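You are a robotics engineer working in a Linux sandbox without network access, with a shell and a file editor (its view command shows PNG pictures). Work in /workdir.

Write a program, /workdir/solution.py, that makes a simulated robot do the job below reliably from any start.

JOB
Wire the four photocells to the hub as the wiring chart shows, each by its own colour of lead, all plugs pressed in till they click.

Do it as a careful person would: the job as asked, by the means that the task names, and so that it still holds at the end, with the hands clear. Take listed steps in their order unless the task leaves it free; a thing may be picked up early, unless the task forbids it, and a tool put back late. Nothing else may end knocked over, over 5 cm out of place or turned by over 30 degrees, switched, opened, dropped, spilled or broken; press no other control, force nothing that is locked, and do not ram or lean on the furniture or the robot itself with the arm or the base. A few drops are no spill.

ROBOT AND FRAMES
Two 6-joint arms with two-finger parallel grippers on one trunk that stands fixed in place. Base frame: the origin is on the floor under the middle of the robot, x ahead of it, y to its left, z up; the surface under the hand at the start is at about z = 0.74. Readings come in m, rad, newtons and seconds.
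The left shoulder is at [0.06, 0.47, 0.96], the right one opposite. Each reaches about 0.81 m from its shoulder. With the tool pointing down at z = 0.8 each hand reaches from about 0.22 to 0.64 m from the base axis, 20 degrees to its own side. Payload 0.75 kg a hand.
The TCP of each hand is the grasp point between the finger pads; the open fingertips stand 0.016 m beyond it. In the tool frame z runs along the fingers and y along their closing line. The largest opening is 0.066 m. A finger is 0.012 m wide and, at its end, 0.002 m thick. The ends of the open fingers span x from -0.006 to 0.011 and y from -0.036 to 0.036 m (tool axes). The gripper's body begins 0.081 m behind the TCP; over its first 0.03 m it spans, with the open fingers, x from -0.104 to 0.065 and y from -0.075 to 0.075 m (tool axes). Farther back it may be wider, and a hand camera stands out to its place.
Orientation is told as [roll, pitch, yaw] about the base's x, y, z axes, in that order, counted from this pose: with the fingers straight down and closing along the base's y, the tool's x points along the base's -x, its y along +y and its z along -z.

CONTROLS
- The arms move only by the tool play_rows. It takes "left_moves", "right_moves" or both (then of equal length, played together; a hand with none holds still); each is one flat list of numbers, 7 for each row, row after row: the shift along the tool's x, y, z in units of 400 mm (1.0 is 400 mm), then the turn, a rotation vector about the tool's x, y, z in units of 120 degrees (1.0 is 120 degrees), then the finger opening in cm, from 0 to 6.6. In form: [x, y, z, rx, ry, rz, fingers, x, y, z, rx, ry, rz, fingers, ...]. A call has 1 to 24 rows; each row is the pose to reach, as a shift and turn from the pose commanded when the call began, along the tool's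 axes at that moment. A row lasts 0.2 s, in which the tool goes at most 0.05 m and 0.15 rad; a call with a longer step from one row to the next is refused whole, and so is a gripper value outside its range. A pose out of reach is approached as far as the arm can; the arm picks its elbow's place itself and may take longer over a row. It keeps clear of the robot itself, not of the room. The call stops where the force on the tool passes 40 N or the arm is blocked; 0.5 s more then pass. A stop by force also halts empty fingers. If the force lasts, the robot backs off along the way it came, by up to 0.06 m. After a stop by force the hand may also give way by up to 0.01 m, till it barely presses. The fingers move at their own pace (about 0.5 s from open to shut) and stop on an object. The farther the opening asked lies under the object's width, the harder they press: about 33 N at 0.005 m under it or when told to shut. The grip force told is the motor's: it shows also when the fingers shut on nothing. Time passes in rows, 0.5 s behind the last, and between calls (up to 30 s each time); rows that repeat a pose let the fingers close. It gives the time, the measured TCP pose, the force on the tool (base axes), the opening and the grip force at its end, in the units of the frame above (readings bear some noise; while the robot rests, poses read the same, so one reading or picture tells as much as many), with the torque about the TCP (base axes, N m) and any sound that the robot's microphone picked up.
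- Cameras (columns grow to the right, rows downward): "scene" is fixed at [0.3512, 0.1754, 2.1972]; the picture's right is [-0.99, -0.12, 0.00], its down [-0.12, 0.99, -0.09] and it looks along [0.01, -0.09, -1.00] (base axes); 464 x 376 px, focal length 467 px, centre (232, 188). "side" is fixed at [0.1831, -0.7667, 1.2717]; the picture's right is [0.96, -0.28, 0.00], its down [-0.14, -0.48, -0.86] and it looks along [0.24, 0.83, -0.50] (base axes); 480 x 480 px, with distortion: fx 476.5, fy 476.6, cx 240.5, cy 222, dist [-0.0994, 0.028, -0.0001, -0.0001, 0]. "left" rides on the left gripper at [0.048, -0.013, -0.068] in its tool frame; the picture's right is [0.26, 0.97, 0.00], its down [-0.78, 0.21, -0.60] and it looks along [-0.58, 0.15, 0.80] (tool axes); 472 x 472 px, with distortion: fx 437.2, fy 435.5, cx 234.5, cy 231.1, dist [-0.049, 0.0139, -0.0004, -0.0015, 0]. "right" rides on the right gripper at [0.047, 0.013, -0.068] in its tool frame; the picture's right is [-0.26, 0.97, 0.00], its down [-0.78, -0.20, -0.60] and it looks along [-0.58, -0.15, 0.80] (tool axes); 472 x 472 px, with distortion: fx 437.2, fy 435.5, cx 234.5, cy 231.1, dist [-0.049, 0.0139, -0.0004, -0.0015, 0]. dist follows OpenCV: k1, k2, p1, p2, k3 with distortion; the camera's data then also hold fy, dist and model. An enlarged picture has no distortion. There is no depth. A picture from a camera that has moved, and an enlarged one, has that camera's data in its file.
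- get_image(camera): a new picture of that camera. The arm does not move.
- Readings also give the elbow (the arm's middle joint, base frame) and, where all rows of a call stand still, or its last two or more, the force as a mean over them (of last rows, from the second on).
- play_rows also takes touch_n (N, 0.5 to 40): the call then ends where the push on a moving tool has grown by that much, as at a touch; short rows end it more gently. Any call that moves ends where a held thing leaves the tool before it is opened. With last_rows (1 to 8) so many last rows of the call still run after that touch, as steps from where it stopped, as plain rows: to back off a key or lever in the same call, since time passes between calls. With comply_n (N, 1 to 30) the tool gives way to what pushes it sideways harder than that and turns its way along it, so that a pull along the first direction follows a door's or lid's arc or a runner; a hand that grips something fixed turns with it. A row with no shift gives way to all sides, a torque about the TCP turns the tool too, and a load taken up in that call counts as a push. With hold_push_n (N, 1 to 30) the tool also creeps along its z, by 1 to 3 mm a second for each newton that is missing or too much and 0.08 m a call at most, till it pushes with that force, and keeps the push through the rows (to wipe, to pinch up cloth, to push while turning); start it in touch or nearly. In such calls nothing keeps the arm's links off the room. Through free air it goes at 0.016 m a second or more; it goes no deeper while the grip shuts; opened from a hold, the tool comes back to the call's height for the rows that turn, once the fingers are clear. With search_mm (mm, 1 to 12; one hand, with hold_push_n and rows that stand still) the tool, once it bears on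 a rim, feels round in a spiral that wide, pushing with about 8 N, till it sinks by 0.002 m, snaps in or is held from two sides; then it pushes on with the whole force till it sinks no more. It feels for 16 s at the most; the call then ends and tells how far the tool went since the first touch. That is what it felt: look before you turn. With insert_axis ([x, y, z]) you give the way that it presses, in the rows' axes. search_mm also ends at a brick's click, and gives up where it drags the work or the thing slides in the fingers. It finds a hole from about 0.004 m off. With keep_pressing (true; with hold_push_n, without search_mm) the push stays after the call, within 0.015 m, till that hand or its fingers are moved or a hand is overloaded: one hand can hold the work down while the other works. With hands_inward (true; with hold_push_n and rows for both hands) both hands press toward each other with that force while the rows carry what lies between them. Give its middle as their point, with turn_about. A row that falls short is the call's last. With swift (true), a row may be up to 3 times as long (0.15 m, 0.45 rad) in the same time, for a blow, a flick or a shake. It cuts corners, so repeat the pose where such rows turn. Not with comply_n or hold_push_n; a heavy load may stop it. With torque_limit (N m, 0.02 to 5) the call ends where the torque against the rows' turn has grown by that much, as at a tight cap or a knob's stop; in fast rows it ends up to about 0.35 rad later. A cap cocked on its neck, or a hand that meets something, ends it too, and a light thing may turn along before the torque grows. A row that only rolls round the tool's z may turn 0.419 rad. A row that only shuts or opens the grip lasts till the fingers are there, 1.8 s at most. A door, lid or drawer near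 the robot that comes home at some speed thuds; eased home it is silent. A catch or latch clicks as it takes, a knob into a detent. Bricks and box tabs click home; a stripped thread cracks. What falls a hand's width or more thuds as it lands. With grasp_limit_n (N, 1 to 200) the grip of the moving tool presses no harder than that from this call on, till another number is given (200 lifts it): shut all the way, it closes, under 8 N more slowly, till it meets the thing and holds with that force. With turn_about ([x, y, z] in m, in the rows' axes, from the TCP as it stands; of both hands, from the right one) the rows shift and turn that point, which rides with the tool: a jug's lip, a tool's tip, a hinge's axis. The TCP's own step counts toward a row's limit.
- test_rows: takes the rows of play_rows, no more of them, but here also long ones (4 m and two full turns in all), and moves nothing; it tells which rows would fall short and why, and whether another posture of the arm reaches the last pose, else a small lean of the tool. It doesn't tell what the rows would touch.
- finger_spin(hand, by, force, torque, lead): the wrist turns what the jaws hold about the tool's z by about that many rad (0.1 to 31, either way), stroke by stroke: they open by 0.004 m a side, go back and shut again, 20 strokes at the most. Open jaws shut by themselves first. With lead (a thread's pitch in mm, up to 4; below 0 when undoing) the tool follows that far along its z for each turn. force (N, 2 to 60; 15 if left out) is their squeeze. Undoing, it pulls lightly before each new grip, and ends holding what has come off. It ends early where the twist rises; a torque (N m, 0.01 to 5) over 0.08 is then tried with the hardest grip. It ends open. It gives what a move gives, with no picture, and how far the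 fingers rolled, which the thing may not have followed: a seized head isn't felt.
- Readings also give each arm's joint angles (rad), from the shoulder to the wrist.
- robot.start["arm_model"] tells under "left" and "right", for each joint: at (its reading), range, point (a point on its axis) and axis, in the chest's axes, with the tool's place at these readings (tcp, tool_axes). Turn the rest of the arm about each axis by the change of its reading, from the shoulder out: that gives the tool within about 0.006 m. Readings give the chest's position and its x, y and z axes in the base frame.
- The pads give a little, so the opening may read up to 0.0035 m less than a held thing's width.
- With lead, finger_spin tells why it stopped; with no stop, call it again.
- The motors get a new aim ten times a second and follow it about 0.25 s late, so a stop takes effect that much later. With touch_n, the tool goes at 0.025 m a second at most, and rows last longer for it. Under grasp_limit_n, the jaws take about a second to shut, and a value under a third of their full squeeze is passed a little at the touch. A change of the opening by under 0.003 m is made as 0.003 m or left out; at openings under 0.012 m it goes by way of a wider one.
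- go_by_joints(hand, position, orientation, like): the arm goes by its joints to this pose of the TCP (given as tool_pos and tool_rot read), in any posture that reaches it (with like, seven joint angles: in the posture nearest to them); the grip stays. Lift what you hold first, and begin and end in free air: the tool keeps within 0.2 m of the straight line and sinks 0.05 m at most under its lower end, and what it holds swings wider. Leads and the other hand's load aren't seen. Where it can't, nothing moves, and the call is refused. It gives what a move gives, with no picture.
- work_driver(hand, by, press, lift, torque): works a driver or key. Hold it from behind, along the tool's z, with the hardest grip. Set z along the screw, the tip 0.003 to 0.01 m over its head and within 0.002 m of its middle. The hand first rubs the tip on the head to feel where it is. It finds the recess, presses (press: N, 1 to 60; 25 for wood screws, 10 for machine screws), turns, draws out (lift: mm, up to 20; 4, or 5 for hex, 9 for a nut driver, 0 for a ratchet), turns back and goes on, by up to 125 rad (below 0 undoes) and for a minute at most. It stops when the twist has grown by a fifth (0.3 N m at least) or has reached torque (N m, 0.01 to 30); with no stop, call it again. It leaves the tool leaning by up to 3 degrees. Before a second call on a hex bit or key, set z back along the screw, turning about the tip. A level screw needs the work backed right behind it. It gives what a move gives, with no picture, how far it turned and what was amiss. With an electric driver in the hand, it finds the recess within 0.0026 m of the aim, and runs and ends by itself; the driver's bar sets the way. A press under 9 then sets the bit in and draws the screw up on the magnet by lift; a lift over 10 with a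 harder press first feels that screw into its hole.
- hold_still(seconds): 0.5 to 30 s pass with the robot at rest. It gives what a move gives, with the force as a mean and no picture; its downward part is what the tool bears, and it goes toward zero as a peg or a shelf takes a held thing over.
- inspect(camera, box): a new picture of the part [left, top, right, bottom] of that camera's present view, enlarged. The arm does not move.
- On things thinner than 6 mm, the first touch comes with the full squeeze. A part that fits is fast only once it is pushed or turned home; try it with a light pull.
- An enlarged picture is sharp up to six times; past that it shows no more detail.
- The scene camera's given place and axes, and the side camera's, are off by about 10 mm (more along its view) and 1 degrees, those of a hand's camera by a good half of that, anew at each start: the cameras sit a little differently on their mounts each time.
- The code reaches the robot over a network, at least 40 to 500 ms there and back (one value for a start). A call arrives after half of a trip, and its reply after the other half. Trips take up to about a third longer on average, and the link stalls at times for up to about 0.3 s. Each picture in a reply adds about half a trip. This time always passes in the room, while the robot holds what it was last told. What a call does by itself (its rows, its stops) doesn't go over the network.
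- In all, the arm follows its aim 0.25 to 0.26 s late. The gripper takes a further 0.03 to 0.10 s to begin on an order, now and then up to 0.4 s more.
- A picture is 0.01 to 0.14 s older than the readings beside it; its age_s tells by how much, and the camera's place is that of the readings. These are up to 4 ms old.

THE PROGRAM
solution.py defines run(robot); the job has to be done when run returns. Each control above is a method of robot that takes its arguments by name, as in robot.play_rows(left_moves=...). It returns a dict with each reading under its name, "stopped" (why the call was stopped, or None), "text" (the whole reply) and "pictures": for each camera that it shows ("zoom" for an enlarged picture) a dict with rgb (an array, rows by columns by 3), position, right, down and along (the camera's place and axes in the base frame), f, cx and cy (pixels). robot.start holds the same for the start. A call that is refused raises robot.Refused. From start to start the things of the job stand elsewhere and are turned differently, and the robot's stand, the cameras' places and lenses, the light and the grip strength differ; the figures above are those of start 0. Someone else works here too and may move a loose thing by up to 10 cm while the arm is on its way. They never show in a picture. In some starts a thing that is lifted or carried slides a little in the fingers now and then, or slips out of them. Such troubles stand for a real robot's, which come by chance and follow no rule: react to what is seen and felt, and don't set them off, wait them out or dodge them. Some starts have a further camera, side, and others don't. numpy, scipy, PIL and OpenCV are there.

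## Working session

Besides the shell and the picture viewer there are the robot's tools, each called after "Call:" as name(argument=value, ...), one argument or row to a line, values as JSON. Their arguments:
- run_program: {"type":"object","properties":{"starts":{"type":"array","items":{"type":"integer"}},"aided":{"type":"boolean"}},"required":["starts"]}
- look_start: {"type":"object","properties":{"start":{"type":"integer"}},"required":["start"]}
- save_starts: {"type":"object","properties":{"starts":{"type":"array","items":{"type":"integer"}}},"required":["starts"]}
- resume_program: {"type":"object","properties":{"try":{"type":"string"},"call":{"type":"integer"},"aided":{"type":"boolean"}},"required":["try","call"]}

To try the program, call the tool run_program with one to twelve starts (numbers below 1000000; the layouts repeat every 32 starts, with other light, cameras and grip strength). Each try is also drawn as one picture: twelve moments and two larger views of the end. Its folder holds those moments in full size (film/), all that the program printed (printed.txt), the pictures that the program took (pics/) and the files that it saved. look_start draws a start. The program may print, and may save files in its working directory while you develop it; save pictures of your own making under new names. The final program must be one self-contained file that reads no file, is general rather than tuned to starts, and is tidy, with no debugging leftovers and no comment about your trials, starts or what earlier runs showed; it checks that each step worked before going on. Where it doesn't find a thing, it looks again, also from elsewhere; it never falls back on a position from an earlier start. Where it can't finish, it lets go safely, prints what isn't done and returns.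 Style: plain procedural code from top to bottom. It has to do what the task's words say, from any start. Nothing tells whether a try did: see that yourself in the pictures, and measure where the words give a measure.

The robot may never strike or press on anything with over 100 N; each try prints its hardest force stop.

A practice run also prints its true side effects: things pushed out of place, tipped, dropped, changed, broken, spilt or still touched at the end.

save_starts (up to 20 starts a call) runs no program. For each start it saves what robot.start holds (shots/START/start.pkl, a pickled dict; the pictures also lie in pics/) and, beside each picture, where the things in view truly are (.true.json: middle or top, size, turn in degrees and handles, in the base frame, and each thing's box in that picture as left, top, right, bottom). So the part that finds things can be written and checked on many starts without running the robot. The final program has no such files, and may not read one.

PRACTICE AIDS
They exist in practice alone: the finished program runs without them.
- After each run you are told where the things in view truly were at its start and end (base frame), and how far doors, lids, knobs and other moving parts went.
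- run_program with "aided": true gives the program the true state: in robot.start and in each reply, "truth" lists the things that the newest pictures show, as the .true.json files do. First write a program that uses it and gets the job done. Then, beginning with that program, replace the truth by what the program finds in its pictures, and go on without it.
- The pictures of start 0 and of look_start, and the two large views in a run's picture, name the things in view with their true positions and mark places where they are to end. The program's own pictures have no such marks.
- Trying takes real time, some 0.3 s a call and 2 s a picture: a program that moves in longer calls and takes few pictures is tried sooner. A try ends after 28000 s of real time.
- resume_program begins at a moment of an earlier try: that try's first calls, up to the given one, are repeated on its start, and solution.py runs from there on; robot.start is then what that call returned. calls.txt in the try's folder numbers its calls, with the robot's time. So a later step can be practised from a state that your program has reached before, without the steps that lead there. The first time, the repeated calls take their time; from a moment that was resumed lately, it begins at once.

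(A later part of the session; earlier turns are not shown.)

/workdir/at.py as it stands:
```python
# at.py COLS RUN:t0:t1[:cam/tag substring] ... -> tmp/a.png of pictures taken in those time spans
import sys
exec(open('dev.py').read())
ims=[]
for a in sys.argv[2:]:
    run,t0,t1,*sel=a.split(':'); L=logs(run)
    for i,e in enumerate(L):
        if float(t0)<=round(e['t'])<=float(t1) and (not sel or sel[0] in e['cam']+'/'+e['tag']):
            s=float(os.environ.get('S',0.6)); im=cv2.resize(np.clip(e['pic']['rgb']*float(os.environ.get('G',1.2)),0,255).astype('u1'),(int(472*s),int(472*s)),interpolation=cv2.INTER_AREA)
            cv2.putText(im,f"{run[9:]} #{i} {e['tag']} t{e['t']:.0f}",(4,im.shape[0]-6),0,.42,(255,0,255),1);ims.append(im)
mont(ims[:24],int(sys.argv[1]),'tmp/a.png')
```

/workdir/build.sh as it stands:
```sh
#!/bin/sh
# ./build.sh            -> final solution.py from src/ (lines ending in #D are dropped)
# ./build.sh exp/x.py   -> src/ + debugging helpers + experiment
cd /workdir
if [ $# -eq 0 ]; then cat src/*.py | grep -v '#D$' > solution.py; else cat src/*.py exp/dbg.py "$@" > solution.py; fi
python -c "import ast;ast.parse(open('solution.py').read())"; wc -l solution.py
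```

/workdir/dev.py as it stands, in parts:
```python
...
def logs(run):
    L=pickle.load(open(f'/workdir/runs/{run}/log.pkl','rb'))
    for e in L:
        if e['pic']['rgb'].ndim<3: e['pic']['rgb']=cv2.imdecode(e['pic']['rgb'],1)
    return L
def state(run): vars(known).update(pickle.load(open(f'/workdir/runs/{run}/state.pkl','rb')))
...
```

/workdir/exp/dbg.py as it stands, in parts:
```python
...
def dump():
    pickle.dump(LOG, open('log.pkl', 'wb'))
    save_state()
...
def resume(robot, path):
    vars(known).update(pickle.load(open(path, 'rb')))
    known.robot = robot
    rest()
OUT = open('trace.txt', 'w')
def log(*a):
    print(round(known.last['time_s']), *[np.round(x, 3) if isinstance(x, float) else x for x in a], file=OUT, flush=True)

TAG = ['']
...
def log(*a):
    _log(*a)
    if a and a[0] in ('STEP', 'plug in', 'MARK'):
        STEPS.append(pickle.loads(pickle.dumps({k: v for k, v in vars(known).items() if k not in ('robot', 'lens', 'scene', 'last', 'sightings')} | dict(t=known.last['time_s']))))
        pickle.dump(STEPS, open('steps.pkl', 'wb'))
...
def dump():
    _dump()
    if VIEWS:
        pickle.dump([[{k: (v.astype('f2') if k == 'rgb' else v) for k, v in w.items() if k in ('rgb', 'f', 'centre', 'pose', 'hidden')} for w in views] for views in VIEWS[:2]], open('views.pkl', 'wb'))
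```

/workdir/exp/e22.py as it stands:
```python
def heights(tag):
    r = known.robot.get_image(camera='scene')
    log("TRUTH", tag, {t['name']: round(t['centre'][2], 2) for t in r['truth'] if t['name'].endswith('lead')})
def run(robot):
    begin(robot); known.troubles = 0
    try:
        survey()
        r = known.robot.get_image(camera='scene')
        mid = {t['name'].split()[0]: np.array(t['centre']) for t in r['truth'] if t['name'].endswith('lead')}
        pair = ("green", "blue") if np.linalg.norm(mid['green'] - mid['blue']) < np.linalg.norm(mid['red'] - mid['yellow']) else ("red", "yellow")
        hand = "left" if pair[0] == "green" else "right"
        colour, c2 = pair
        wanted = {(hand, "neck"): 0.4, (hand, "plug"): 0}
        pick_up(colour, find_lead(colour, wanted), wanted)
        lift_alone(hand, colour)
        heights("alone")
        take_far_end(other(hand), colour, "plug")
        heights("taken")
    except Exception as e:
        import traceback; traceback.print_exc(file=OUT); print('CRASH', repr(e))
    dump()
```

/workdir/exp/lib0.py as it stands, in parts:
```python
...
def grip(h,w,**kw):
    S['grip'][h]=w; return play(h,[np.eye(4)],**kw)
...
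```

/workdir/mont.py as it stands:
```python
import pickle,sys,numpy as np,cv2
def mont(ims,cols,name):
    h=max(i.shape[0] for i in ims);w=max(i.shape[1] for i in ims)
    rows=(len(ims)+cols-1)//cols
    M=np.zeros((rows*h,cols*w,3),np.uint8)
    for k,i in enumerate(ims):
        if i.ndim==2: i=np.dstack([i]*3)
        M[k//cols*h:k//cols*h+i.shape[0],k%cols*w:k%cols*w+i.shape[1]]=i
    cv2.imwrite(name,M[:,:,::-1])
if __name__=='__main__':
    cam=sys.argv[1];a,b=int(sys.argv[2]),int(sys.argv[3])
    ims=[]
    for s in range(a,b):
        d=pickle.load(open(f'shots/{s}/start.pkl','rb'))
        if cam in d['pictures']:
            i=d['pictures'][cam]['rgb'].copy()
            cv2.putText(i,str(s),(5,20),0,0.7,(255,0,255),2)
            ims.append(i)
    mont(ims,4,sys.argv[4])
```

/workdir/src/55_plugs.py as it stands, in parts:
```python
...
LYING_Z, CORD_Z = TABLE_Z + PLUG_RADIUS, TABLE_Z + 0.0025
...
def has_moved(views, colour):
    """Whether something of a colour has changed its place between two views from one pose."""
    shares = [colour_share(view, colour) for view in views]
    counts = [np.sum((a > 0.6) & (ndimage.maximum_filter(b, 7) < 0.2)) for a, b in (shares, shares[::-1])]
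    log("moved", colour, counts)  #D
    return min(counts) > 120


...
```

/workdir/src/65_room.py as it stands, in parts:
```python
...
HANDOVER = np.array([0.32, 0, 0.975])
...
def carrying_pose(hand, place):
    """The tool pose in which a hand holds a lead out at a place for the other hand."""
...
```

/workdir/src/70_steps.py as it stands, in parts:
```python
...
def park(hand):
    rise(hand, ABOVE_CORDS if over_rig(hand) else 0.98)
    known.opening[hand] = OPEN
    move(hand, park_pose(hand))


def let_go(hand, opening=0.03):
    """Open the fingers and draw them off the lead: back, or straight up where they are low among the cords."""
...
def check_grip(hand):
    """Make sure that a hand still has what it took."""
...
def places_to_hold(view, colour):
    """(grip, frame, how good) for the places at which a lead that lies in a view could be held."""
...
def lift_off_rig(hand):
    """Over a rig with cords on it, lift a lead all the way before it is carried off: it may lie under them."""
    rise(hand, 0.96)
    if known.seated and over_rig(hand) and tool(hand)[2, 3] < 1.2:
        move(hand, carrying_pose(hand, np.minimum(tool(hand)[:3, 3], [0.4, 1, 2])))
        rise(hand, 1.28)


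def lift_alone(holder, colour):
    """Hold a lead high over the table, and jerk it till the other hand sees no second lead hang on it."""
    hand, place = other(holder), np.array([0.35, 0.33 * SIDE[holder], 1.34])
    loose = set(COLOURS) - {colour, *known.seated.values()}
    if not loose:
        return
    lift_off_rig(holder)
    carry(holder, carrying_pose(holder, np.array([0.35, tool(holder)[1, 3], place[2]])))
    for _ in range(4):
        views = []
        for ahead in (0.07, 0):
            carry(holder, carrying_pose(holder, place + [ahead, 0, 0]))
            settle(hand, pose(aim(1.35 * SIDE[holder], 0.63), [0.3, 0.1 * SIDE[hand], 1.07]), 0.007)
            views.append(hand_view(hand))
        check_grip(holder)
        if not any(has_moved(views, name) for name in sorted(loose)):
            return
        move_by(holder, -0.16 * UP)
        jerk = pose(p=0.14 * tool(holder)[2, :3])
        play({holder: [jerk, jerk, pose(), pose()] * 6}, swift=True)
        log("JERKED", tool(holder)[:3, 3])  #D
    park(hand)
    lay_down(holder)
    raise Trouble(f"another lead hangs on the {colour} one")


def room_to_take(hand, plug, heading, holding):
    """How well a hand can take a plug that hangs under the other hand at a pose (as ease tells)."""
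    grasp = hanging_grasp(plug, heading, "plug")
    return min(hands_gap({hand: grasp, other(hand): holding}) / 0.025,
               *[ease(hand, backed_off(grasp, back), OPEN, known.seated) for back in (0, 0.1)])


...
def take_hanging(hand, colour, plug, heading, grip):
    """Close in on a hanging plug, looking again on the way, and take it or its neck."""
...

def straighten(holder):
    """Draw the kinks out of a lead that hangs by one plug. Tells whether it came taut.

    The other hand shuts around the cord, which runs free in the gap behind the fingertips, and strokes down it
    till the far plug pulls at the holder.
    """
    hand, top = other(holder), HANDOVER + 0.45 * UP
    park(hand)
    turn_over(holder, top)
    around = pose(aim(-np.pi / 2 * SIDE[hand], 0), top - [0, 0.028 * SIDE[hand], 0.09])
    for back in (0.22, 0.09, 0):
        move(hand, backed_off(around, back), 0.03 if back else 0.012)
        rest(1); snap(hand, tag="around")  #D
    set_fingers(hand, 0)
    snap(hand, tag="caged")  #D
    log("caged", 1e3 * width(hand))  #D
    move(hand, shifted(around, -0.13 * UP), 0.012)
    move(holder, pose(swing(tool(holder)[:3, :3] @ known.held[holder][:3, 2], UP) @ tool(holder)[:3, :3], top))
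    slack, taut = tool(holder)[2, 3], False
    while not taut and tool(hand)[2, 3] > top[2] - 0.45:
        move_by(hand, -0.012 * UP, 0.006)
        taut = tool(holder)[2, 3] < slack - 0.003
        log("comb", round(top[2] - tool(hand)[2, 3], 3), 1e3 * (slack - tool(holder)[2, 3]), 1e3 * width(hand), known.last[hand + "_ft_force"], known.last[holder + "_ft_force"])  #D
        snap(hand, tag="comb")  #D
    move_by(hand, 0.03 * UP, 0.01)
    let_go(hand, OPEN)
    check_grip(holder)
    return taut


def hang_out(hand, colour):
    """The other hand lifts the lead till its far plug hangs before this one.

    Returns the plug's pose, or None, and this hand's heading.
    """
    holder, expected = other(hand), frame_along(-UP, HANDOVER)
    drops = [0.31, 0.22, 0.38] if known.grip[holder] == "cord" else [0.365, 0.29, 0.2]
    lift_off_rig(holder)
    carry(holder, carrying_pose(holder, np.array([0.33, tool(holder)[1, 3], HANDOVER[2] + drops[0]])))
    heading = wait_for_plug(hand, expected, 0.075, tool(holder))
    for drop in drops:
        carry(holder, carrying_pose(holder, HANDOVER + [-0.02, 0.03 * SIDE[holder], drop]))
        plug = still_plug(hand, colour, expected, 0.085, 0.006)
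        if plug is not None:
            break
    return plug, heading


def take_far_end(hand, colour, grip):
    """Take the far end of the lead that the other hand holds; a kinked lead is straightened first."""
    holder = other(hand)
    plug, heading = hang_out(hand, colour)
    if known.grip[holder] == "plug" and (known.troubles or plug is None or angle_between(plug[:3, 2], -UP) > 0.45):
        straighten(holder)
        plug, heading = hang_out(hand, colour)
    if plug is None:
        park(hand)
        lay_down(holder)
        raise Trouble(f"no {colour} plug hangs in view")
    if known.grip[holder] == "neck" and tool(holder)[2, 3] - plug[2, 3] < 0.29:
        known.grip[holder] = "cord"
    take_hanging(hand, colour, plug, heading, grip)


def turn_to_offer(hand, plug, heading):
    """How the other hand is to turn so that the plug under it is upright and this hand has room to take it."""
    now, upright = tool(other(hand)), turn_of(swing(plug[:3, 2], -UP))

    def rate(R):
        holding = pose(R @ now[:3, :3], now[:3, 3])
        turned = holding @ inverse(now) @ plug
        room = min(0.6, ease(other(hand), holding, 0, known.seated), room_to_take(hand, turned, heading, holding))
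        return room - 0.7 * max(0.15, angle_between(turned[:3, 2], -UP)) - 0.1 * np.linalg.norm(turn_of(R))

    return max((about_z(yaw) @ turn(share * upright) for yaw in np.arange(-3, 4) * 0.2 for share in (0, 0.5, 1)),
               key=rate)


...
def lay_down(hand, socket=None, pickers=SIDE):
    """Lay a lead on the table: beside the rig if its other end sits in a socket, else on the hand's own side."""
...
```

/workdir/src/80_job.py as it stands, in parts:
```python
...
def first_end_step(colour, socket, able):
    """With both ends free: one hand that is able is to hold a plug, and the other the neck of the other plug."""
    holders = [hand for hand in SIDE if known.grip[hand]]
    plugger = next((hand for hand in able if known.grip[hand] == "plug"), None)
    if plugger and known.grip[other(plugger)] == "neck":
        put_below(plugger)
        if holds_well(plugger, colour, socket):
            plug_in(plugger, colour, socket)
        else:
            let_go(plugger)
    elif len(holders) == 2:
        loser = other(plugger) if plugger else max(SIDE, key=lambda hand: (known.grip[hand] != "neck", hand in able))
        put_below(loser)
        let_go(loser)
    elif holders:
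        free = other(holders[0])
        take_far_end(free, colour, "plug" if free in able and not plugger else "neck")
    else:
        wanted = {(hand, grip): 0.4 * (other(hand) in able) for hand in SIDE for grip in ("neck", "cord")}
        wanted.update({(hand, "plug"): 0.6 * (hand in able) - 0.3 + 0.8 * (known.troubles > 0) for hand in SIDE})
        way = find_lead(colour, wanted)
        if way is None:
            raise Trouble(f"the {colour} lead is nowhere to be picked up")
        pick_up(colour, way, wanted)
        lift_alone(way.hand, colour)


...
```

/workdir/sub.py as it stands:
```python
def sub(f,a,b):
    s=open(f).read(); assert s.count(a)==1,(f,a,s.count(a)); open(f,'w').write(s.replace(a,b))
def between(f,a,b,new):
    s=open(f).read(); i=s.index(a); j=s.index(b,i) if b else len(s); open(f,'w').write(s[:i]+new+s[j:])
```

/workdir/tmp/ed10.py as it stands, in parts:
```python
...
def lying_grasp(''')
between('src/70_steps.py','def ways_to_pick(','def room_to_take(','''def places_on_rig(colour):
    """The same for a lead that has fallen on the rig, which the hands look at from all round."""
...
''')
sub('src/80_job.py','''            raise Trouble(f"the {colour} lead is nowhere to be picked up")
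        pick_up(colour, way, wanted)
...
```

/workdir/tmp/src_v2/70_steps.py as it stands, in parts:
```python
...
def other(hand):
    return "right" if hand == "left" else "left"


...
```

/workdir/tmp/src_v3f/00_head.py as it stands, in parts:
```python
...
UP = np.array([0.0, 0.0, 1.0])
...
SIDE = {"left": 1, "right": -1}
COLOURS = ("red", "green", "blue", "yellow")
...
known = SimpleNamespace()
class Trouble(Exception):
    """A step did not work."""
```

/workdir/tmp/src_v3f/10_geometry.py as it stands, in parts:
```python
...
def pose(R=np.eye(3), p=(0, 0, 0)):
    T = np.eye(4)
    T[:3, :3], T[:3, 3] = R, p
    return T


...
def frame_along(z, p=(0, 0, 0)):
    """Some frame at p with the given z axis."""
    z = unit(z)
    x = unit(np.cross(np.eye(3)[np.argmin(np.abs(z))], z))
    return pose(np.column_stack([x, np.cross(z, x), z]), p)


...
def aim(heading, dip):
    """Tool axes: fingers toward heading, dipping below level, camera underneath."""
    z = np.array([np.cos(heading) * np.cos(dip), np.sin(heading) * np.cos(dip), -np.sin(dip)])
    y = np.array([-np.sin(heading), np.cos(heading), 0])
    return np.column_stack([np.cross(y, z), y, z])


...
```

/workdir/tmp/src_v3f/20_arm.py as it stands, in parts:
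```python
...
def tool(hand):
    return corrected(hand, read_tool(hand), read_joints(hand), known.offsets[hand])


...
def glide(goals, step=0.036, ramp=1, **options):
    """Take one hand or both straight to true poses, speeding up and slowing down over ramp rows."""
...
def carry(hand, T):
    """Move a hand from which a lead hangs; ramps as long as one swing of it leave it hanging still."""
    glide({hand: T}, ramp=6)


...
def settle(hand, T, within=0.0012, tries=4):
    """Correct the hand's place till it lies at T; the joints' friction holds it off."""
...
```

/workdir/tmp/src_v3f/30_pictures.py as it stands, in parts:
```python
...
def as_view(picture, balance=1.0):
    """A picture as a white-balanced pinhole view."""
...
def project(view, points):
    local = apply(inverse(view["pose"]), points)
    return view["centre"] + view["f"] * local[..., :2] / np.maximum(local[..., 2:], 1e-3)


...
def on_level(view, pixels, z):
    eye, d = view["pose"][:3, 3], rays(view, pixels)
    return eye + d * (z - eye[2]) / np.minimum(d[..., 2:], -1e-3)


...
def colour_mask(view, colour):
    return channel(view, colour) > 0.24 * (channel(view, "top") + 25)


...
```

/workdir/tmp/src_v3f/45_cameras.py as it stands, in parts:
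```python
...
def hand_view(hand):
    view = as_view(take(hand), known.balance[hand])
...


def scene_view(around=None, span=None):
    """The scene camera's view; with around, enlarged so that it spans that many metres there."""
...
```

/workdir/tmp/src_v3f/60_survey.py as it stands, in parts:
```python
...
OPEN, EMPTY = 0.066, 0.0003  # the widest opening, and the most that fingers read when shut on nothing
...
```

View /workdir/tmp/a.png

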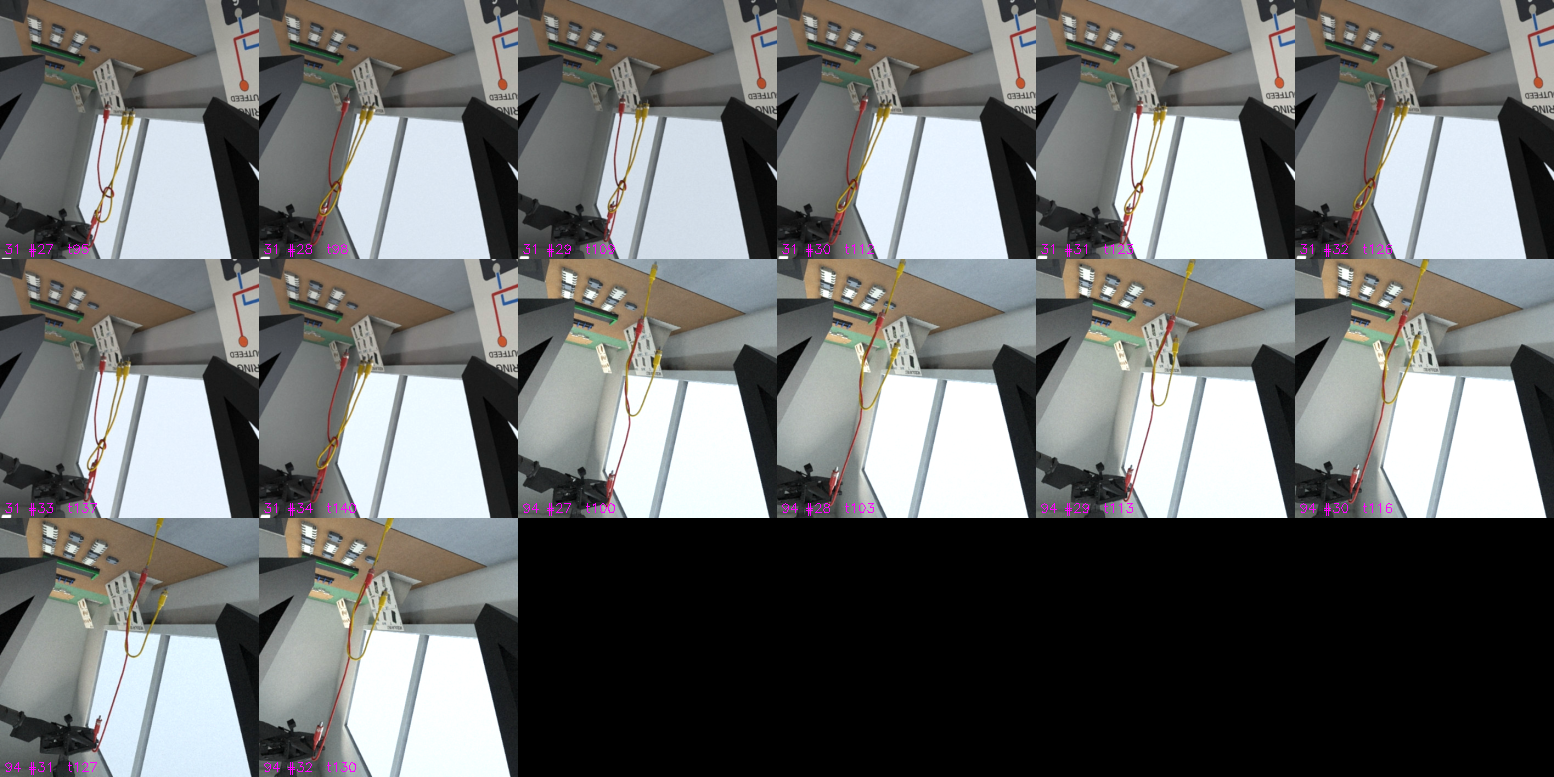

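```bash
cd /workdir && cp -r src tmp/src_v3g && cat > tmp/ed11.py <<'E'
from sub import *
f='src/70_steps.py'
between(f,'def lift_alone(holder, colour):','def room_to_take(','''def hanger_on(holder, colour):
    """Hold a lead high over the table. Returns the colour of a second lead that moves along with it, or None."""
    hand, place, views = other(holder), np.array([0.35, 0.33 * SIDE[holder], 1.34]), []
    loose = [name for name in COLOURS if name not in (colour, *known.seated.values())]
    if not loose:
        return None
    lift_off_rig(holder)
    carry(holder, carrying_pose(holder, np.array([0.35, tool(holder)[1, 3], place[2]])))
    for ahead in (0.07, 0):
        carry(holder, carrying_pose(holder, place + [ahead, 0, 0]))
        settle(hand, pose(aim(1.35 * SIDE[holder], 0.63), [0.3, 0.1 * SIDE[hand], 1.07]), 0.007)
        views.append(hand_view(hand))
    check_grip(holder)
    return next((name for name in loose if has_moved(views, name)), None)


''')
between(f,'def hang_out(hand, colour):','    lift_off_rig(holder)\n    carry(holder, carrying_pose(holder, np.array([0.33','''def hang_out(hand, colour, drops):
    """The other hand holds its lead at one of these heights over this one, till a plug hangs in view.

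    Returns the plug's pose, or None, and this hand's heading.
    """
    holder, expected = other(hand), frame_along(-UP, HANDOVER)
''')
sub(f,'''    holder = other(hand)
    plug, heading = hang_out(hand, colour)
''','''    holder = other(hand)
    drops = (0.31, 0.22, 0.38) if known.grip[holder] == "cord" else (0.365, 0.29, 0.2)
    plug, heading = hang_out(hand, colour, drops)
''')
sub(f,'''        straighten(holder)
        plug, heading = hang_out(hand, colour)
''','''        straighten(holder)
        plug, heading = hang_out(hand, colour, drops)
''')
sub(f,'def turn_to_offer(','''def draw_off(hand, colour):
    """Take a lead that hangs on the one in the other hand by a plug, draw it off, and lay it down."""
    holder = other(hand)
    try:
        plug, heading = hang_out(hand, colour, (0.5, 0.4, 0.3))
        if plug is None:
            raise Trouble(f"the {colour} lead is tangled with another")
        take_hanging(hand, colour, plug, heading, "plug")
        for out, low in ((0.15, 1.05), (0.3, 1.2), (0.5, 1.3)):
            glide({hand: carrying_pose(hand, np.array([0.33, out * SIDE[hand], low])),
                   holder: carrying_pose(holder, np.array([0.33, out * SIDE[holder], 1.35]))}, 0.02, touch_n=20)
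            log("apart", out, [known.last[h + "_ft_force"] for h in SIDE], [tool(h)[:3, 3] for h in SIDE])  #D
            TAG[0] = "apart"; scene_view(np.array([0.33, 0, 1.2]), 1.2); TAG[0] = ""  #D
    except Trouble:
        let_go(hand)
        park(hand)
        lay_down(holder)
        raise
    lay_down(hand)


def turn_to_offer(''')
sub('src/80_job.py','''        lift_alone(way.hand, colour)
''','''        tangled = hanger_on(way.hand, colour)
        if tangled:
            draw_off(other(way.hand), tangled)
''')
sub('exp/e22.py','''        lift_alone(hand, colour)
''','''        tangled = hanger_on(hand, colour)
        log("MARK", tangled)
        if tangled: draw_off(other(hand), tangled)
''')
E
PYTHONPATH=$PYTHONPATH:. python tmp/ed11.py && ./build.sh exp/e22.py
```

```text
2172 solution.py
```

Call:
run_program(
  starts=[94,31],
  aided=true,
)

```text
start 94: the program ran to its end; ended at 133 s after 102 calls; force stops 0; side effects: red cell lead b is still touched; red cell lead is still touched; picture: runs/045_start94/film.png
truly, at the start (base frame, m): yellow lead middle [0.393, -0.207, 0.745]; yellow plug middle [0.275, -0.257, 0.746], turned -57.0 degrees; yellow plug middle [0.303, -0.297, 0.746], turned -58.0 degrees; green lead middle [0.539, 0.35, 0.743]; green plug middle [0.412, 0.33, 0.746], turned -70.0 degrees; green plug middle [0.428, 0.285, 0.746], turned -70.0 degrees; blue lead middle [0.408, 0.496, 0.743]; blue plug middle [0.28, 0.494, 0.746], turned -78.0 degrees; blue plug middle [0.29, 0.447, 0.746], turned -78.0 degrees; red lead middle [0.405, -0.207, 0.745]; red plug middle [0.312, -0.109, 0.746], turned -129.0 degrees; red plug middle [0.291, -0.165, 0.747], turned -129.0 degrees; wiring chart middle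 [0.719, 0.123, 0.873], turned -93.0 degrees
truly, at the end (base frame, m): yellow lead middle [0.449, -0.071, 0.762]; yellow plug middle [0.362, -0.148, 0.747], turned 116.0 degrees; yellow plug middle [0.386, -0.182, 0.747], turned 152.0 degrees; green lead middle [0.539, 0.35, 0.743]; green plug middle [0.412, 0.33, 0.746], turned -70.0 degrees; green plug middle [0.428, 0.285, 0.746], turned -70.0 degrees; blue lead middle [0.408, 0.496, 0.743]; blue plug middle [0.28, 0.494, 0.746], turned -78.0 degrees; blue plug middle [0.29, 0.447, 0.746], turned -78.0 degrees; red lead middle [0.293, 0.016, 1.184]; red plug middle [0.298, -0.005, 1.265], turned 11.0 degrees; red plug middle [0.305, 0.019, 0.965], turned 161.0 degrees

start 31: the program ran to its end; ended at 135 s after 107 calls; force stops 0; side effects: red cell lead b is still touched; red cell lead is still touched; picture: runs/045_start31/film.png
truly, at the start (base frame, m): yellow lead middle [0.435, -0.306, 0.745]; yellow plug middle [0.315, -0.354, 0.747], turned -62.0 degrees; yellow plug middle [0.342, -0.395, 0.746], turned -55.0 degrees; green lead middle [0.455, 0.265, 0.743]; green plug middle [0.33, 0.237, 0.746], turned -67.0 degrees; green plug middle [0.348, 0.193, 0.746], turned -67.0 degrees; blue lead middle [0.51, 0.37, 0.743]; blue plug middle [0.387, 0.408, 0.746], turned -96.0 degrees; blue plug middle [0.382, 0.36, 0.746], turned -96.0 degrees; red lead middle [0.379, -0.287, 0.744]; red plug middle [0.269, -0.228, 0.746], turned -113.0 degrees; red plug middle [0.251, -0.269, 0.746], turned -109.0 degrees; wiring chart middle [0.632, -0.051, 0.873], turned -90.0 degrees
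truly, at the end (base frame, m): yellow lead middle [0.373, -0.262, 0.744]; yellow plug middle [0.288, -0.342, 0.747], turned 122.0 degrees; yellow plug middle [0.314, -0.376, 0.747], turned 157.0 degrees; green lead middle [0.455, 0.265, 0.743]; green plug middle [0.33, 0.237, 0.746], turned -67.0 degrees; green plug middle [0.348, 0.193, 0.746], turned -67.0 degrees; blue lead middle [0.51, 0.37, 0.743]; blue plug middle [0.387, 0.408, 0.746], turned -96.0 degrees; blue plug middle [0.382, 0.36, 0.746], turned -96.0 degrees; red lead middle [0.303, 0.021, 1.184]; red plug middle [0.295, -0.002, 1.271], turned 34.0 degrees; red plug middle [0.309, 0.014, 0.964], turned 107.0 degrees; wiring chart middle [0.632, -0.051, 0.873], turned -90.0 degrees
```

```bash
cd /workdir && grep -E "moved|MARK|pick (r|l)" runs/045_start*/trace.txt runs/044_start{31,94}/trace.txt | grep -v "blue\|green" | cut -c1-150 | head -24; awk 'NR>=66 && NR<=88' runs/044_start31/calls.txt | cut -c1-100; awk 'NR>=70 && NR<=88' runs/044_start94/calls.txt | cut -c1-100
```

```text
runs/045_start31/trace.txt:64 pick right neck [ 0.3307 -0.2476  0.7425] [-0.9663  0.2574 -0.    ] 2.0
runs/045_start31/trace.txt:70 pick right neck [ 0.3303 -0.2482  0.7425] [-0.9596  0.2812 -0.    ] 2.0
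runs/045_start31/trace.txt:99 moved yellow [np.int64(0), np.int64(0)]
runs/045_start31/trace.txt:99 MARK None
runs/045_start94/trace.txt:67 pick right neck [ 0.3645 -0.1455  0.7425] [-0.7947  0.607  -0.    ] 2.0
runs/045_start94/trace.txt:74 pick right neck [ 0.3654 -0.146   0.7425] [-0.809   0.5878 -0.    ] 2.0
runs/045_start94/trace.txt:104 moved yellow [np.int64(0), np.int64(0)]
runs/045_start94/trace.txt:104 MARK None
runs/044_start31/trace.txt:64 pick right neck [ 0.3146 -0.2867  0.7425] [-0.9596  0.2813 -0.    ] 2.0
runs/044_start31/trace.txt:70 pick right neck [ 0.3181 -0.2884  0.7425] [-0.9465  0.3228 -0.    ] 2.0
runs/044_start31/trace.txt:98 moved yellow [np.int64(444), np.int64(908)]
runs/044_start31/trace.txt:112 moved yellow [np.int64(460), np.int64(887)]
runs/044_start31/trace.txt:126 moved yellow [np.int64(445), np.int64(898)]
runs/044_start31/trace.txt:140 moved yellow [np.int64(470), np.int64(958)]
runs/044_start94/trace.txt:67 pick right neck [ 0.3369 -0.1931  0.7425] [-0.818   0.5752 -0.    ] 2.0
runs/044_start94/trace.txt:74 pick right neck [ 0.3341 -0.1908  0.7425] [-0.8012  0.5984 -0.    ] 2.0
runs/044_start94/trace.txt:103 moved yellow [np.int64(778), np.int64(1025)]
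runs/044_start94/trace.txt:116 moved yellow [np.int64(822), np.int64(960)]
runs/044_start94/trace.txt:130 moved yellow [np.int64(888), np.int64(995)]
runs/044_start94/trace.txt:144 moved yellow [np.int64(0), np.int64(0)]
66 78.7 s play_rows
67 84.2 s play_rows
68 87.0 s play_rows
69 92.6 s play_rows
70 94.3 s play_rows
71 95.3 s play_rows
72 95.4 s get_image
73 98.3 s play_rows
74 98.4 s get_image
75 100.2 s play_rows
76 106.3 s play_rows
77 109.1 s play_rows
78 109.2 s get_image
79 112.1 s play_rows
80 112.2 s get_image
81 113.9 s play_rows
82 120.0 s play_rows
83 123.0 s play_rows
84 123.1 s get_image
85 126.0 s play_rows
86 126.1 s get_image
87 127.8 s play_rows
88 133.8 s play_rows
70 92.0 s play_rows
71 97.5 s play_rows
72 98.7 s play_rows
73 99.5 s play_rows
74 99.7 s get_image
75 102.6 s play_rows
76 102.7 s get_image
77 104.4 s play_rows
78 110.5 s play_rows
79 113.4 s play_rows
80 113.5 s get_image
81 116.4 s play_rows
82 116.5 s get_image
83 118.2 s play_rows
84 124.4 s play_rows
85 127.3 s play_rows
86 127.4 s get_image
87 130.3 s play_rows
88 130.4 s get_image
```

```bash
cd /workdir && cat > exp/e23.py <<'E'
def heights(tag):
    r = known.robot.get_image(camera='scene')
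    log("TRUTH", tag, {t['name']: np.round(t['centre'], 2) for t in r['truth'] if t['name'].endswith('lead')})
def run(robot):
    r = robot.hold_still(seconds=0.5)
    resume(robot, '/workdir/runs/044_start%d/state.pkl' % (31 if r['time_s'] < 101 else 94))
    known.grip = dict(left=None, right="neck"); known.opening = dict(left=OPEN, right=0); known.troubles = 0
    try:
        draw_off("left", "yellow")
        heights("alone")
        take_far_end("left", "red", "plug")
        heights("taken")
    except Exception as e:
        import traceback; traceback.print_exc(file=OUT); print('CRASH', repr(e))
    dump()
E
./build.sh exp/e23.py
```

```text
2164 solution.py
```

Call:
resume_program(
  try="044_start31",
  call=74,
  aided=true,
)

```text
start 31: the program ran to its end; ended at 220 s after 79 calls; force stops 0; side effects: red cell lead a is still touched; red cell lead is still touched; picture: runs/046_start31/film.png
truly, at the start (base frame, m): yellow lead middle [0.435, -0.306, 0.745]; yellow plug middle [0.315, -0.354, 0.747], turned -62.0 degrees; yellow plug middle [0.342, -0.395, 0.746], turned -55.0 degrees; green lead middle [0.455, 0.265, 0.743]; green plug middle [0.33, 0.237, 0.746], turned -67.0 degrees; green plug middle [0.348, 0.193, 0.746], turned -67.0 degrees; blue lead middle [0.51, 0.37, 0.743]; blue plug middle [0.387, 0.408, 0.746], turned -96.0 degrees; blue plug middle [0.382, 0.36, 0.746], turned -96.0 degrees; red lead middle [0.379, -0.287, 0.744]; red plug middle [0.269, -0.228, 0.746], turned -113.0 degrees; red plug middle [0.251, -0.269, 0.746], turned -109.0 degrees; wiring chart middle [0.632, -0.051, 0.873], turned -90.0 degrees
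truly, at the end (base frame, m): yellow lead middle [0.333, 0.315, 0.747]; yellow plug middle [0.445, 0.342, 0.747], turned -77.0 degrees; yellow plug middle [0.31, 0.395, 0.746], turned 121.0 degrees; green lead middle [0.455, 0.265, 0.743]; green plug middle [0.33, 0.238, 0.747], turned -67.0 degrees; green plug middle [0.348, 0.193, 0.746], turned -67.0 degrees; blue lead middle [0.51, 0.371, 0.743]; blue plug middle [0.387, 0.408, 0.746], turned -96.0 degrees; blue plug middle [0.382, 0.36, 0.747], turned -95.0 degrees; red lead middle [0.302, 0.01, 1.195]; red plug middle [0.302, 0.009, 1.007], turned 96.0 degrees; red plug middle [0.297, 0.0, 1.256], turned 25.0 degrees; wiring chart middle [0.632, -0.051, 0.873], turned -90.0 degrees
```

Call:
resume_program(
  try="044_start94",
  call=76,
  aided=true,
)

```text
start 94: the program ran to its end; ended at 159 s after 35 calls; force stops 0; side effects: none; picture: runs/047_start94/film.png
truly, at the start (base frame, m): yellow lead middle [0.393, -0.207, 0.745]; yellow plug middle [0.275, -0.257, 0.746], turned -57.0 degrees; yellow plug middle [0.303, -0.297, 0.746], turned -58.0 degrees; green lead middle [0.539, 0.35, 0.743]; green plug middle [0.412, 0.33, 0.746], turned -70.0 degrees; green plug middle [0.428, 0.285, 0.746], turned -70.0 degrees; blue lead middle [0.408, 0.496, 0.743]; blue plug middle [0.28, 0.494, 0.746], turned -78.0 degrees; blue plug middle [0.29, 0.447, 0.746], turned -78.0 degrees; red lead middle [0.405, -0.207, 0.745]; red plug middle [0.312, -0.109, 0.746], turned -129.0 degrees; red plug middle [0.291, -0.165, 0.747], turned -129.0 degrees; wiring chart middle [0.719, 0.123, 0.873], turned -93.0 degrees
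truly, at the end (base frame, m): yellow lead middle [0.282, -0.277, 0.746]; yellow plug middle [0.386, -0.356, 0.747], turned -138.0 degrees; yellow plug middle [0.297, -0.182, 0.747], turned -2.0 degrees; green lead middle [0.539, 0.35, 0.743]; green plug middle [0.412, 0.33, 0.746], turned -70.0 degrees; green plug middle [0.428, 0.285, 0.746], turned -70.0 degrees; blue lead middle [0.408, 0.496, 0.743]; blue plug middle [0.28, 0.494, 0.746], turned -78.0 degrees; blue plug middle [0.29, 0.447, 0.746], turned -78.0 degrees; red lead middle [0.311, -0.435, 0.75]; red plug middle [0.437, -0.401, 0.747], turned 112.0 degrees; red plug middle [0.315, -0.405, 0.747], turned 78.0 degrees; short belt module middle [0.325, -0.72, 0.747], turned -91.0 degrees; long belt module middle [0.235, -0.735, 0.747], turned -88.0 degrees; long belt module middle [0.415, -0.735, 0.747], turned -91.0 degrees; short belt module middle [0.235, -0.835, 0.747], turned -88.0 degrees
CRASH Trouble('the yellow lead is tangled with another')
```

```bash
cd /workdir && grep -vE "grip (right|left) neck" runs/046_start31/trace.txt | cut -c1-200 | head -40; cat runs/047_start94/trace.txt | cut -c1-150 | head -20; S=0.55 PYTHONPATH=$PYTHONPATH:. python at.py 6 046_start31:0:175 047_start94:0:170
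```

```text
125 hanging [ 0.3252 -0.0041  0.98  ] [-0.0212 -0.018  -0.9996] 0.81745136 1.0
126 hanging [ 0.324  -0.0029  0.9801] [-0.014  -0.003  -0.9999] 0.80600554 1.0
130 hanging [ 0.3243 -0.0028  0.9802] [ 0.001   0.0122 -0.9999] 0.8099265 0.795
131 hanging [ 0.324  -0.0027  0.9802] [-0.0064  0.0115 -0.9999] 0.78710085 0.818
134 hanging [ 0.3248 -0.0033  0.98  ] [ 0.0053  0.001  -1.    ] 0.8161304 0.871
136 hanging [ 0.3244 -0.003   0.9801] [-0.0063  0.0093 -0.9999] 0.80073047 0.819
136 drop neck [-0.0249 -0.0259  0.2925]
138 gap 0.116
139 grip left plug 11.5 32.7
147 HEARD thud STOP None
148 apart 0.15 [[5.3, -5.1, -0.5], [0.7, 0.9, -4.0]] [array([0.3289, 0.1492, 1.0504]), array([ 0.3303, -0.1539,  1.3512])]
157 apart 0.3 [[0.0, -2.2, -4.9], [4.7, 1.3, 5.4]] [array([0.3279, 0.3028, 1.1999]), array([ 0.3288, -0.3057,  1.3529])]
167 apart 0.5 [[-1.2, -4.6, -5.6], [-1.4, 4.2, -6.7]] [array([0.331 , 0.5094, 1.2989]), array([ 0.3308, -0.5061,  1.3498])]
170 lay [0.3    0.4    0.7463] [-1.  0.  0.]
186 TRUTH alone {'yellow lead': array([0.33, 0.32, 0.75]), 'green lead': array([0.46, 0.26, 0.74]), 'blue lead': array([0.51, 0.37, 0.74]), 'red lead': array([ 0.35, -0.5 ,  1.22])}
199 hanging [ 0.2839 -0.0229  1.0051] [-0.1574 -0.1173 -0.9805] 0.99283904 1.0
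201 hanging [ 0.2979 -0.0081  1.0041] [-0.0604 -0.0859 -0.9945] 0.9937302 1.0
203 hanging [0.3028 0.0066 1.0043] [-0.0694 -0.0113 -0.9975] 0.9407027 1.0
205 hanging [0.3039 0.0099 1.0048] [-0.0662 -0.0101 -0.9978] 0.9720219 1.0
209 hanging [0.3037 0.0114 1.0056] [-0.0158 -0.0241 -0.9996] 1.0 0.977
210 hanging [0.3039 0.0114 1.0057] [-0.0043 -0.0311 -0.9995] 0.99459 0.955
214 hanging [0.3039 0.0118 1.0056] [-0.0019 -0.0224 -0.9997] 1.0 0.977
216 hanging [0.3038 0.0119 1.0056] [-0.0015 -0.0243 -0.9997] 0.99981195 1.0
216 drop neck [-0.0052 -0.0294  0.3182]
219 gap 0.144
220 grip left plug 11.5 33.5
220 TRUTH taken {'yellow lead': array([0.33, 0.32, 0.75]), 'green lead': array([0.46, 0.26, 0.74]), 'blue lead': array([0.51, 0.37, 0.74]), 'red lead': array([0.3 , 0.01, 1.2 ])}
115 HEARD thud, thud STOP None
115 grip right neck 2.2 32.5
117 grip right neck 2.2 33.5
118 grip right neck 2.2 33.4
122 grip right neck 2.2 32.6
124 grip right neck 2.2 33.0
125 grip right neck 2.2 33.0
130 grip right neck 2.2 33.0
131 grip right neck 2.2 32.9
132 grip right neck 2.2 32.4
143 lay [ 0.3    -0.4     0.7463] [-1.  0.  0.]
Traceback (most recent call last):
  File "solution.py", line 2158, in run
    draw_off("left", "yellow")
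    ~~~~~~~~^^^^^^^^^^^^^^^^^^
  File "solution.py", line 1608, in draw_off
    raise Trouble(f"the {colour} lead is tangled with another")
<run_path>.Trouble: the yellow lead is tangled with another
```

View /workdir/tmp/a.png

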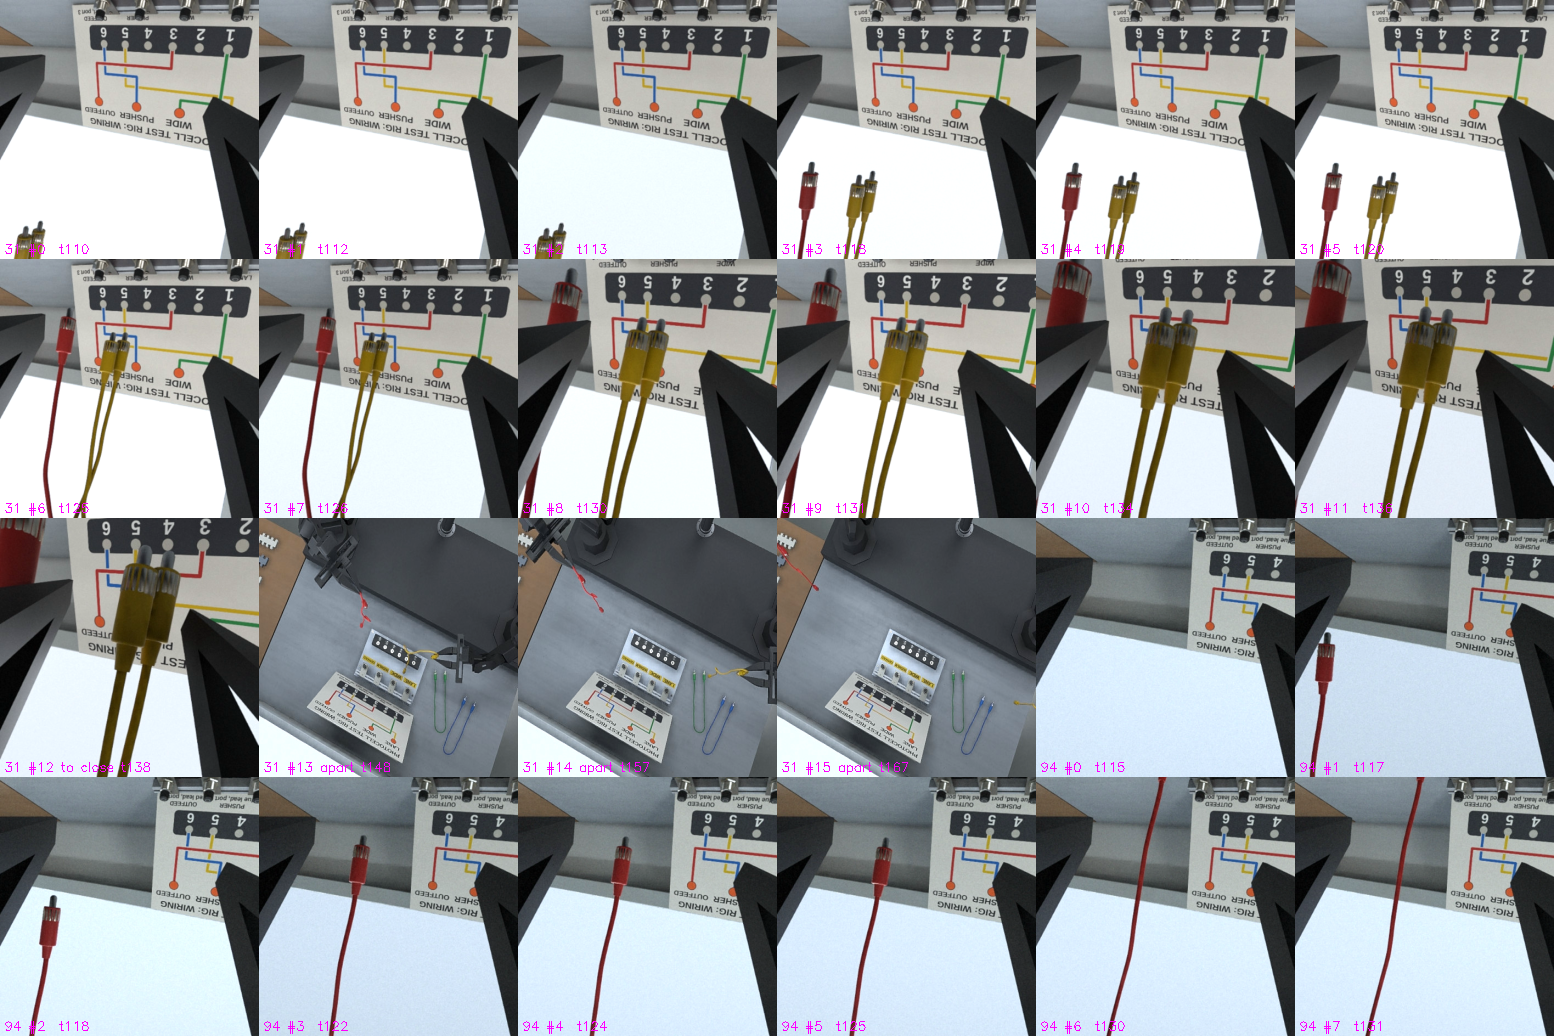

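```bash
cd /workdir; grep -E "pick (l|r)" runs/041_start70/trace.txt runs/041_start94/trace.txt runs/043_start*/trace.txt runs/044_start{6,70,11,30}/trace.txt | cut -c1-110 | awk 'NR%2==0'; grep -h RIDER runs/043_start*/trace.txt | cut -c1-60; cat > tmp/nk.py <<'E'
exec(open('dev.py').read())
ims=[]
for run in ['044_start31','044_start94','044_start11','044_start6']:
    state(run); L=logs(run)
    es=[e for e in L if e['cam']=='scene'][-3:]
    for e in es:
        v=as_view(e['pic'],known.balance['scene']); v['pose']=known.scene_error@v['pose']
        im=np.clip(v['rgb'],0,255).astype('u1').copy(); n=0
        for c in COLOURS:
            px=np.argwhere(np.any([colour_mask(v,k) for k in COLOURS if k!=c],axis=0))[:,::-1]
            tree=KDTree(on_level(v,px,CORD_Z))
            for g,T,m in places_to_hold(v,c):
                if g=='neck':
                    d=tree.query(T[:3,3])[0]; p=project(v,T[:3,3]).astype(int)
                    cv2.circle(im,tuple(p),4,(255,0,255),1); cv2.putText(im,"%d"%(1e3*d),tuple(p+[5,0]),0,.4,(255,255,255),1); n+=1
                    print(run,c,T[:2,3],round(d,3))
        if n and abs(on_level(v,v['centre'],0.74)[1])>0.2 and (on_level(v,v['centre'],0.74)[1]>0)==(run[-1]=='6'): ims.append(cv2.resize(im,(480,480)))
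mont(ims,4,'tmp/a.png')
E
PYTHONPATH=$PYTHONPATH:. python tmp/nk.py | sort -u | awk '{k=$1 $2 substr($3,1,5) substr($4,1,5)} !(k in s){s[k];print}' | head -40
```

```text
runs/041_start70/trace.txt:124 pick left neck [0.3581 0.2913 0.7425] [-0.9575 -0.2883 -0.    ] 2.0
runs/041_start70/trace.txt:338 pick left cord [0.443  0.21   0.7425] [-0.4324 -0.9017 -0.    ] 0.803
runs/041_start70/trace.txt:496 pick left plug [0.4421 0.2135 0.7463] [1. 0. 0.] 0.42
runs/041_start70/trace.txt:1006 pick right plug [ 0.2943 -0.1865  0.7463] [-0.9397 -0.342   0.    ] 1.9
runs/041_start70/trace.txt:1229 pick right neck [ 0.3101 -0.2798  0.7425] [-0.8268 -0.5624 -0.    ] 2.0
runs/041_start94/trace.txt:110 pick left plug [0.4098 0.3355 0.7463] [-0.9397 -0.342   0.    ] 1.9
runs/041_start94/trace.txt:300 pick left neck [0.3503 0.4647 0.7425] [-0.9812 -0.1929 -0.    ] 2.0
runs/041_start94/trace.txt:489 pick right neck [ 0.3342 -0.1926  0.7425] [-0.8092  0.5875 -0.    ] 2.0
runs/043_start11/trace.txt:73 pick right neck [ 0.3583 -0.1778  0.7425] [-0.9595  0.2819 -0.    ] 2.0
runs/043_start30/trace.txt:79 pick right neck [ 0.3662 -0.1462  0.7425] [-0.7969  0.6042 -0.    ] 2.0
runs/043_start31/trace.txt:70 pick right neck [ 0.3301 -0.248   0.7425] [-0.9571  0.2896 -0.    ] 2.0
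runs/043_start38/trace.txt:70 pick left neck [0.3824 0.2408 0.7425] [-0.9676 -0.2523 -0.    ] 2.0
runs/043_start6/trace.txt:75 pick left neck [0.3821 0.2407 0.7425] [-0.962  -0.2732 -0.    ] 2.0
runs/043_start62/trace.txt:72 pick right neck [ 0.363  -0.1462  0.7425] [-0.8015  0.598  -0.    ] 2.0
runs/043_start70/trace.txt:74 pick left neck [0.3825 0.2402 0.7425] [-0.9682 -0.2502 -0.    ] 2.0
runs/043_start94/trace.txt:74 pick right neck [ 0.3346 -0.1914  0.7425] [-0.8052  0.593  -0.    ] 2.0
runs/044_start6/trace.txt:74 pick left neck [0.3823 0.2405 0.7425] [-0.9639 -0.2664 -0.    ] 2.0
runs/044_start70/trace.txt:74 pick left neck [0.3821 0.2403 0.7425] [-0.9639 -0.2664 -0.    ] 2.0
runs/044_start11/trace.txt:73 pick right neck [ 0.3624 -0.1785  0.7425] [-0.9608  0.2773 -0.    ] 2.0
runs/044_start30/trace.txt:79 pick right neck [ 0.3627 -0.1463  0.7425] [-0.7987  0.6018 -0.    ] 2.0
98 RIDER lifted [0.74, 0.75, 0.75] 2.2
107 RIDER lifted [0.74, 0.75, 0.75] 2.8
95 RIDER lifted [0.74, 0.75, 0.75] 2.2
96 RIDER lifted [0.75, 0.75, 0.75] 2.4
102 RIDER lifted [0.75, 0.75, 0.75] 1.9
98 RIDER lifted [0.74, 0.75, 0.75] 2.1
100 RIDER lifted [0.76, 0.75, 0.75] 2.5
99 RIDER lifted [1.02, 0.83, 1.0] 1.6
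112 RIDER jerk [1.01, 0.83, 0.98] 1.6
120 RIDER fast [1.01, 0.82, 0.97] 1.6
125 RIDER jerk2 [0.75, 0.75, 0.75] 1.6
044_start11 blue [0.3864 0.4897] 0.113
044_start11 blue [0.3949 0.442 ] 0.066
044_start11 green [0.3831 0.3652] 0.072
044_start11 green [0.4021 0.3198] 0.12
044_start11 red [ 0.3316 -0.2127] 0.068
044_start11 red [ 0.3338 -0.215 ] 0.066
044_start11 red [ 0.3581 -0.1777] 0.081
044_start11 red [ 0.3593 -0.1779] 0.08
044_start11 red [ 0.6116 -0.0569] 0.022
044_start11 yellow [ 0.3311 -0.2939] 0.073
044_start11 yellow [ 0.3664 -0.3317] 0.086
044_start11 yellow [ 0.3672 -0.3316] 0.086
044_start31 blue [0.4506 0.3554] 0.058
044_start31 blue [0.4547 0.4044] 0.099
044_start31 green [0.3946 0.2676] 0.089
044_start31 green [0.3949 0.2683] 0.088
044_start31 green [0.4111 0.2218] 0.095
044_start31 green [0.4113 0.2224] 0.095
044_start31 red [ 0.3134 -0.2866] 0.056
044_start31 red [ 0.3146 -0.2867] 0.055
044_start31 red [ 0.3309 -0.249 ] 0.082
044_start31 red [ 0.3328 -0.249 ] 0.081
044_start31 yellow [ 0.3662 -0.3262] 0.023
044_start31 yellow [ 0.37   -0.3235] 0.018
044_start31 yellow [ 0.3971 -0.3574] 0.04
044_start31 yellow [ 0.4012 -0.3538] 0.035
044_start6 blue [0.348  0.3302] 0.038
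044_start6 blue [0.3668 0.3727] 0.076
044_start6 green [0.3545 0.2907] 0.027
044_start6 green [0.3588 0.2925] 0.023
044_start6 green [0.3793 0.2394] 0.054
044_start6 green [0.3827 0.2407] 0.051
044_start6 red [ 0.331  -0.1158] 0.119
044_start6 red [ 0.3343 -0.1134] 0.119
044_start6 red [ 0.3546 -0.1634] 0.066
044_start6 red [ 0.3588 -0.1617] 0.066
044_start6 yellow [ 0.3029 -0.2854] 0.09
044_start6 yellow [ 0.303  -0.2841] 0.09
044_start6 yellow [ 0.3305 -0.326 ] 0.136
044_start94 blue [0.342  0.5136] 0.149Traceback (most recent call last):
  File "/workdir/tmp/nk.py", line 18, in <module>
    mont(ims,4,'tmp/a.png')
    ~~~~^^^^^^^^^^^^^^^^^^^
  File "/workdir/mont.py", line 3, in mont
    h=max(i.shape[0] for i in ims);w=max(i.shape[1] for i in ims)
ValueError: max() iterable argument is empty
```

View /workdir/tmp/a.png

```text
The path /workdir/tmp/a.png does not exist. Please provide a valid path.
```

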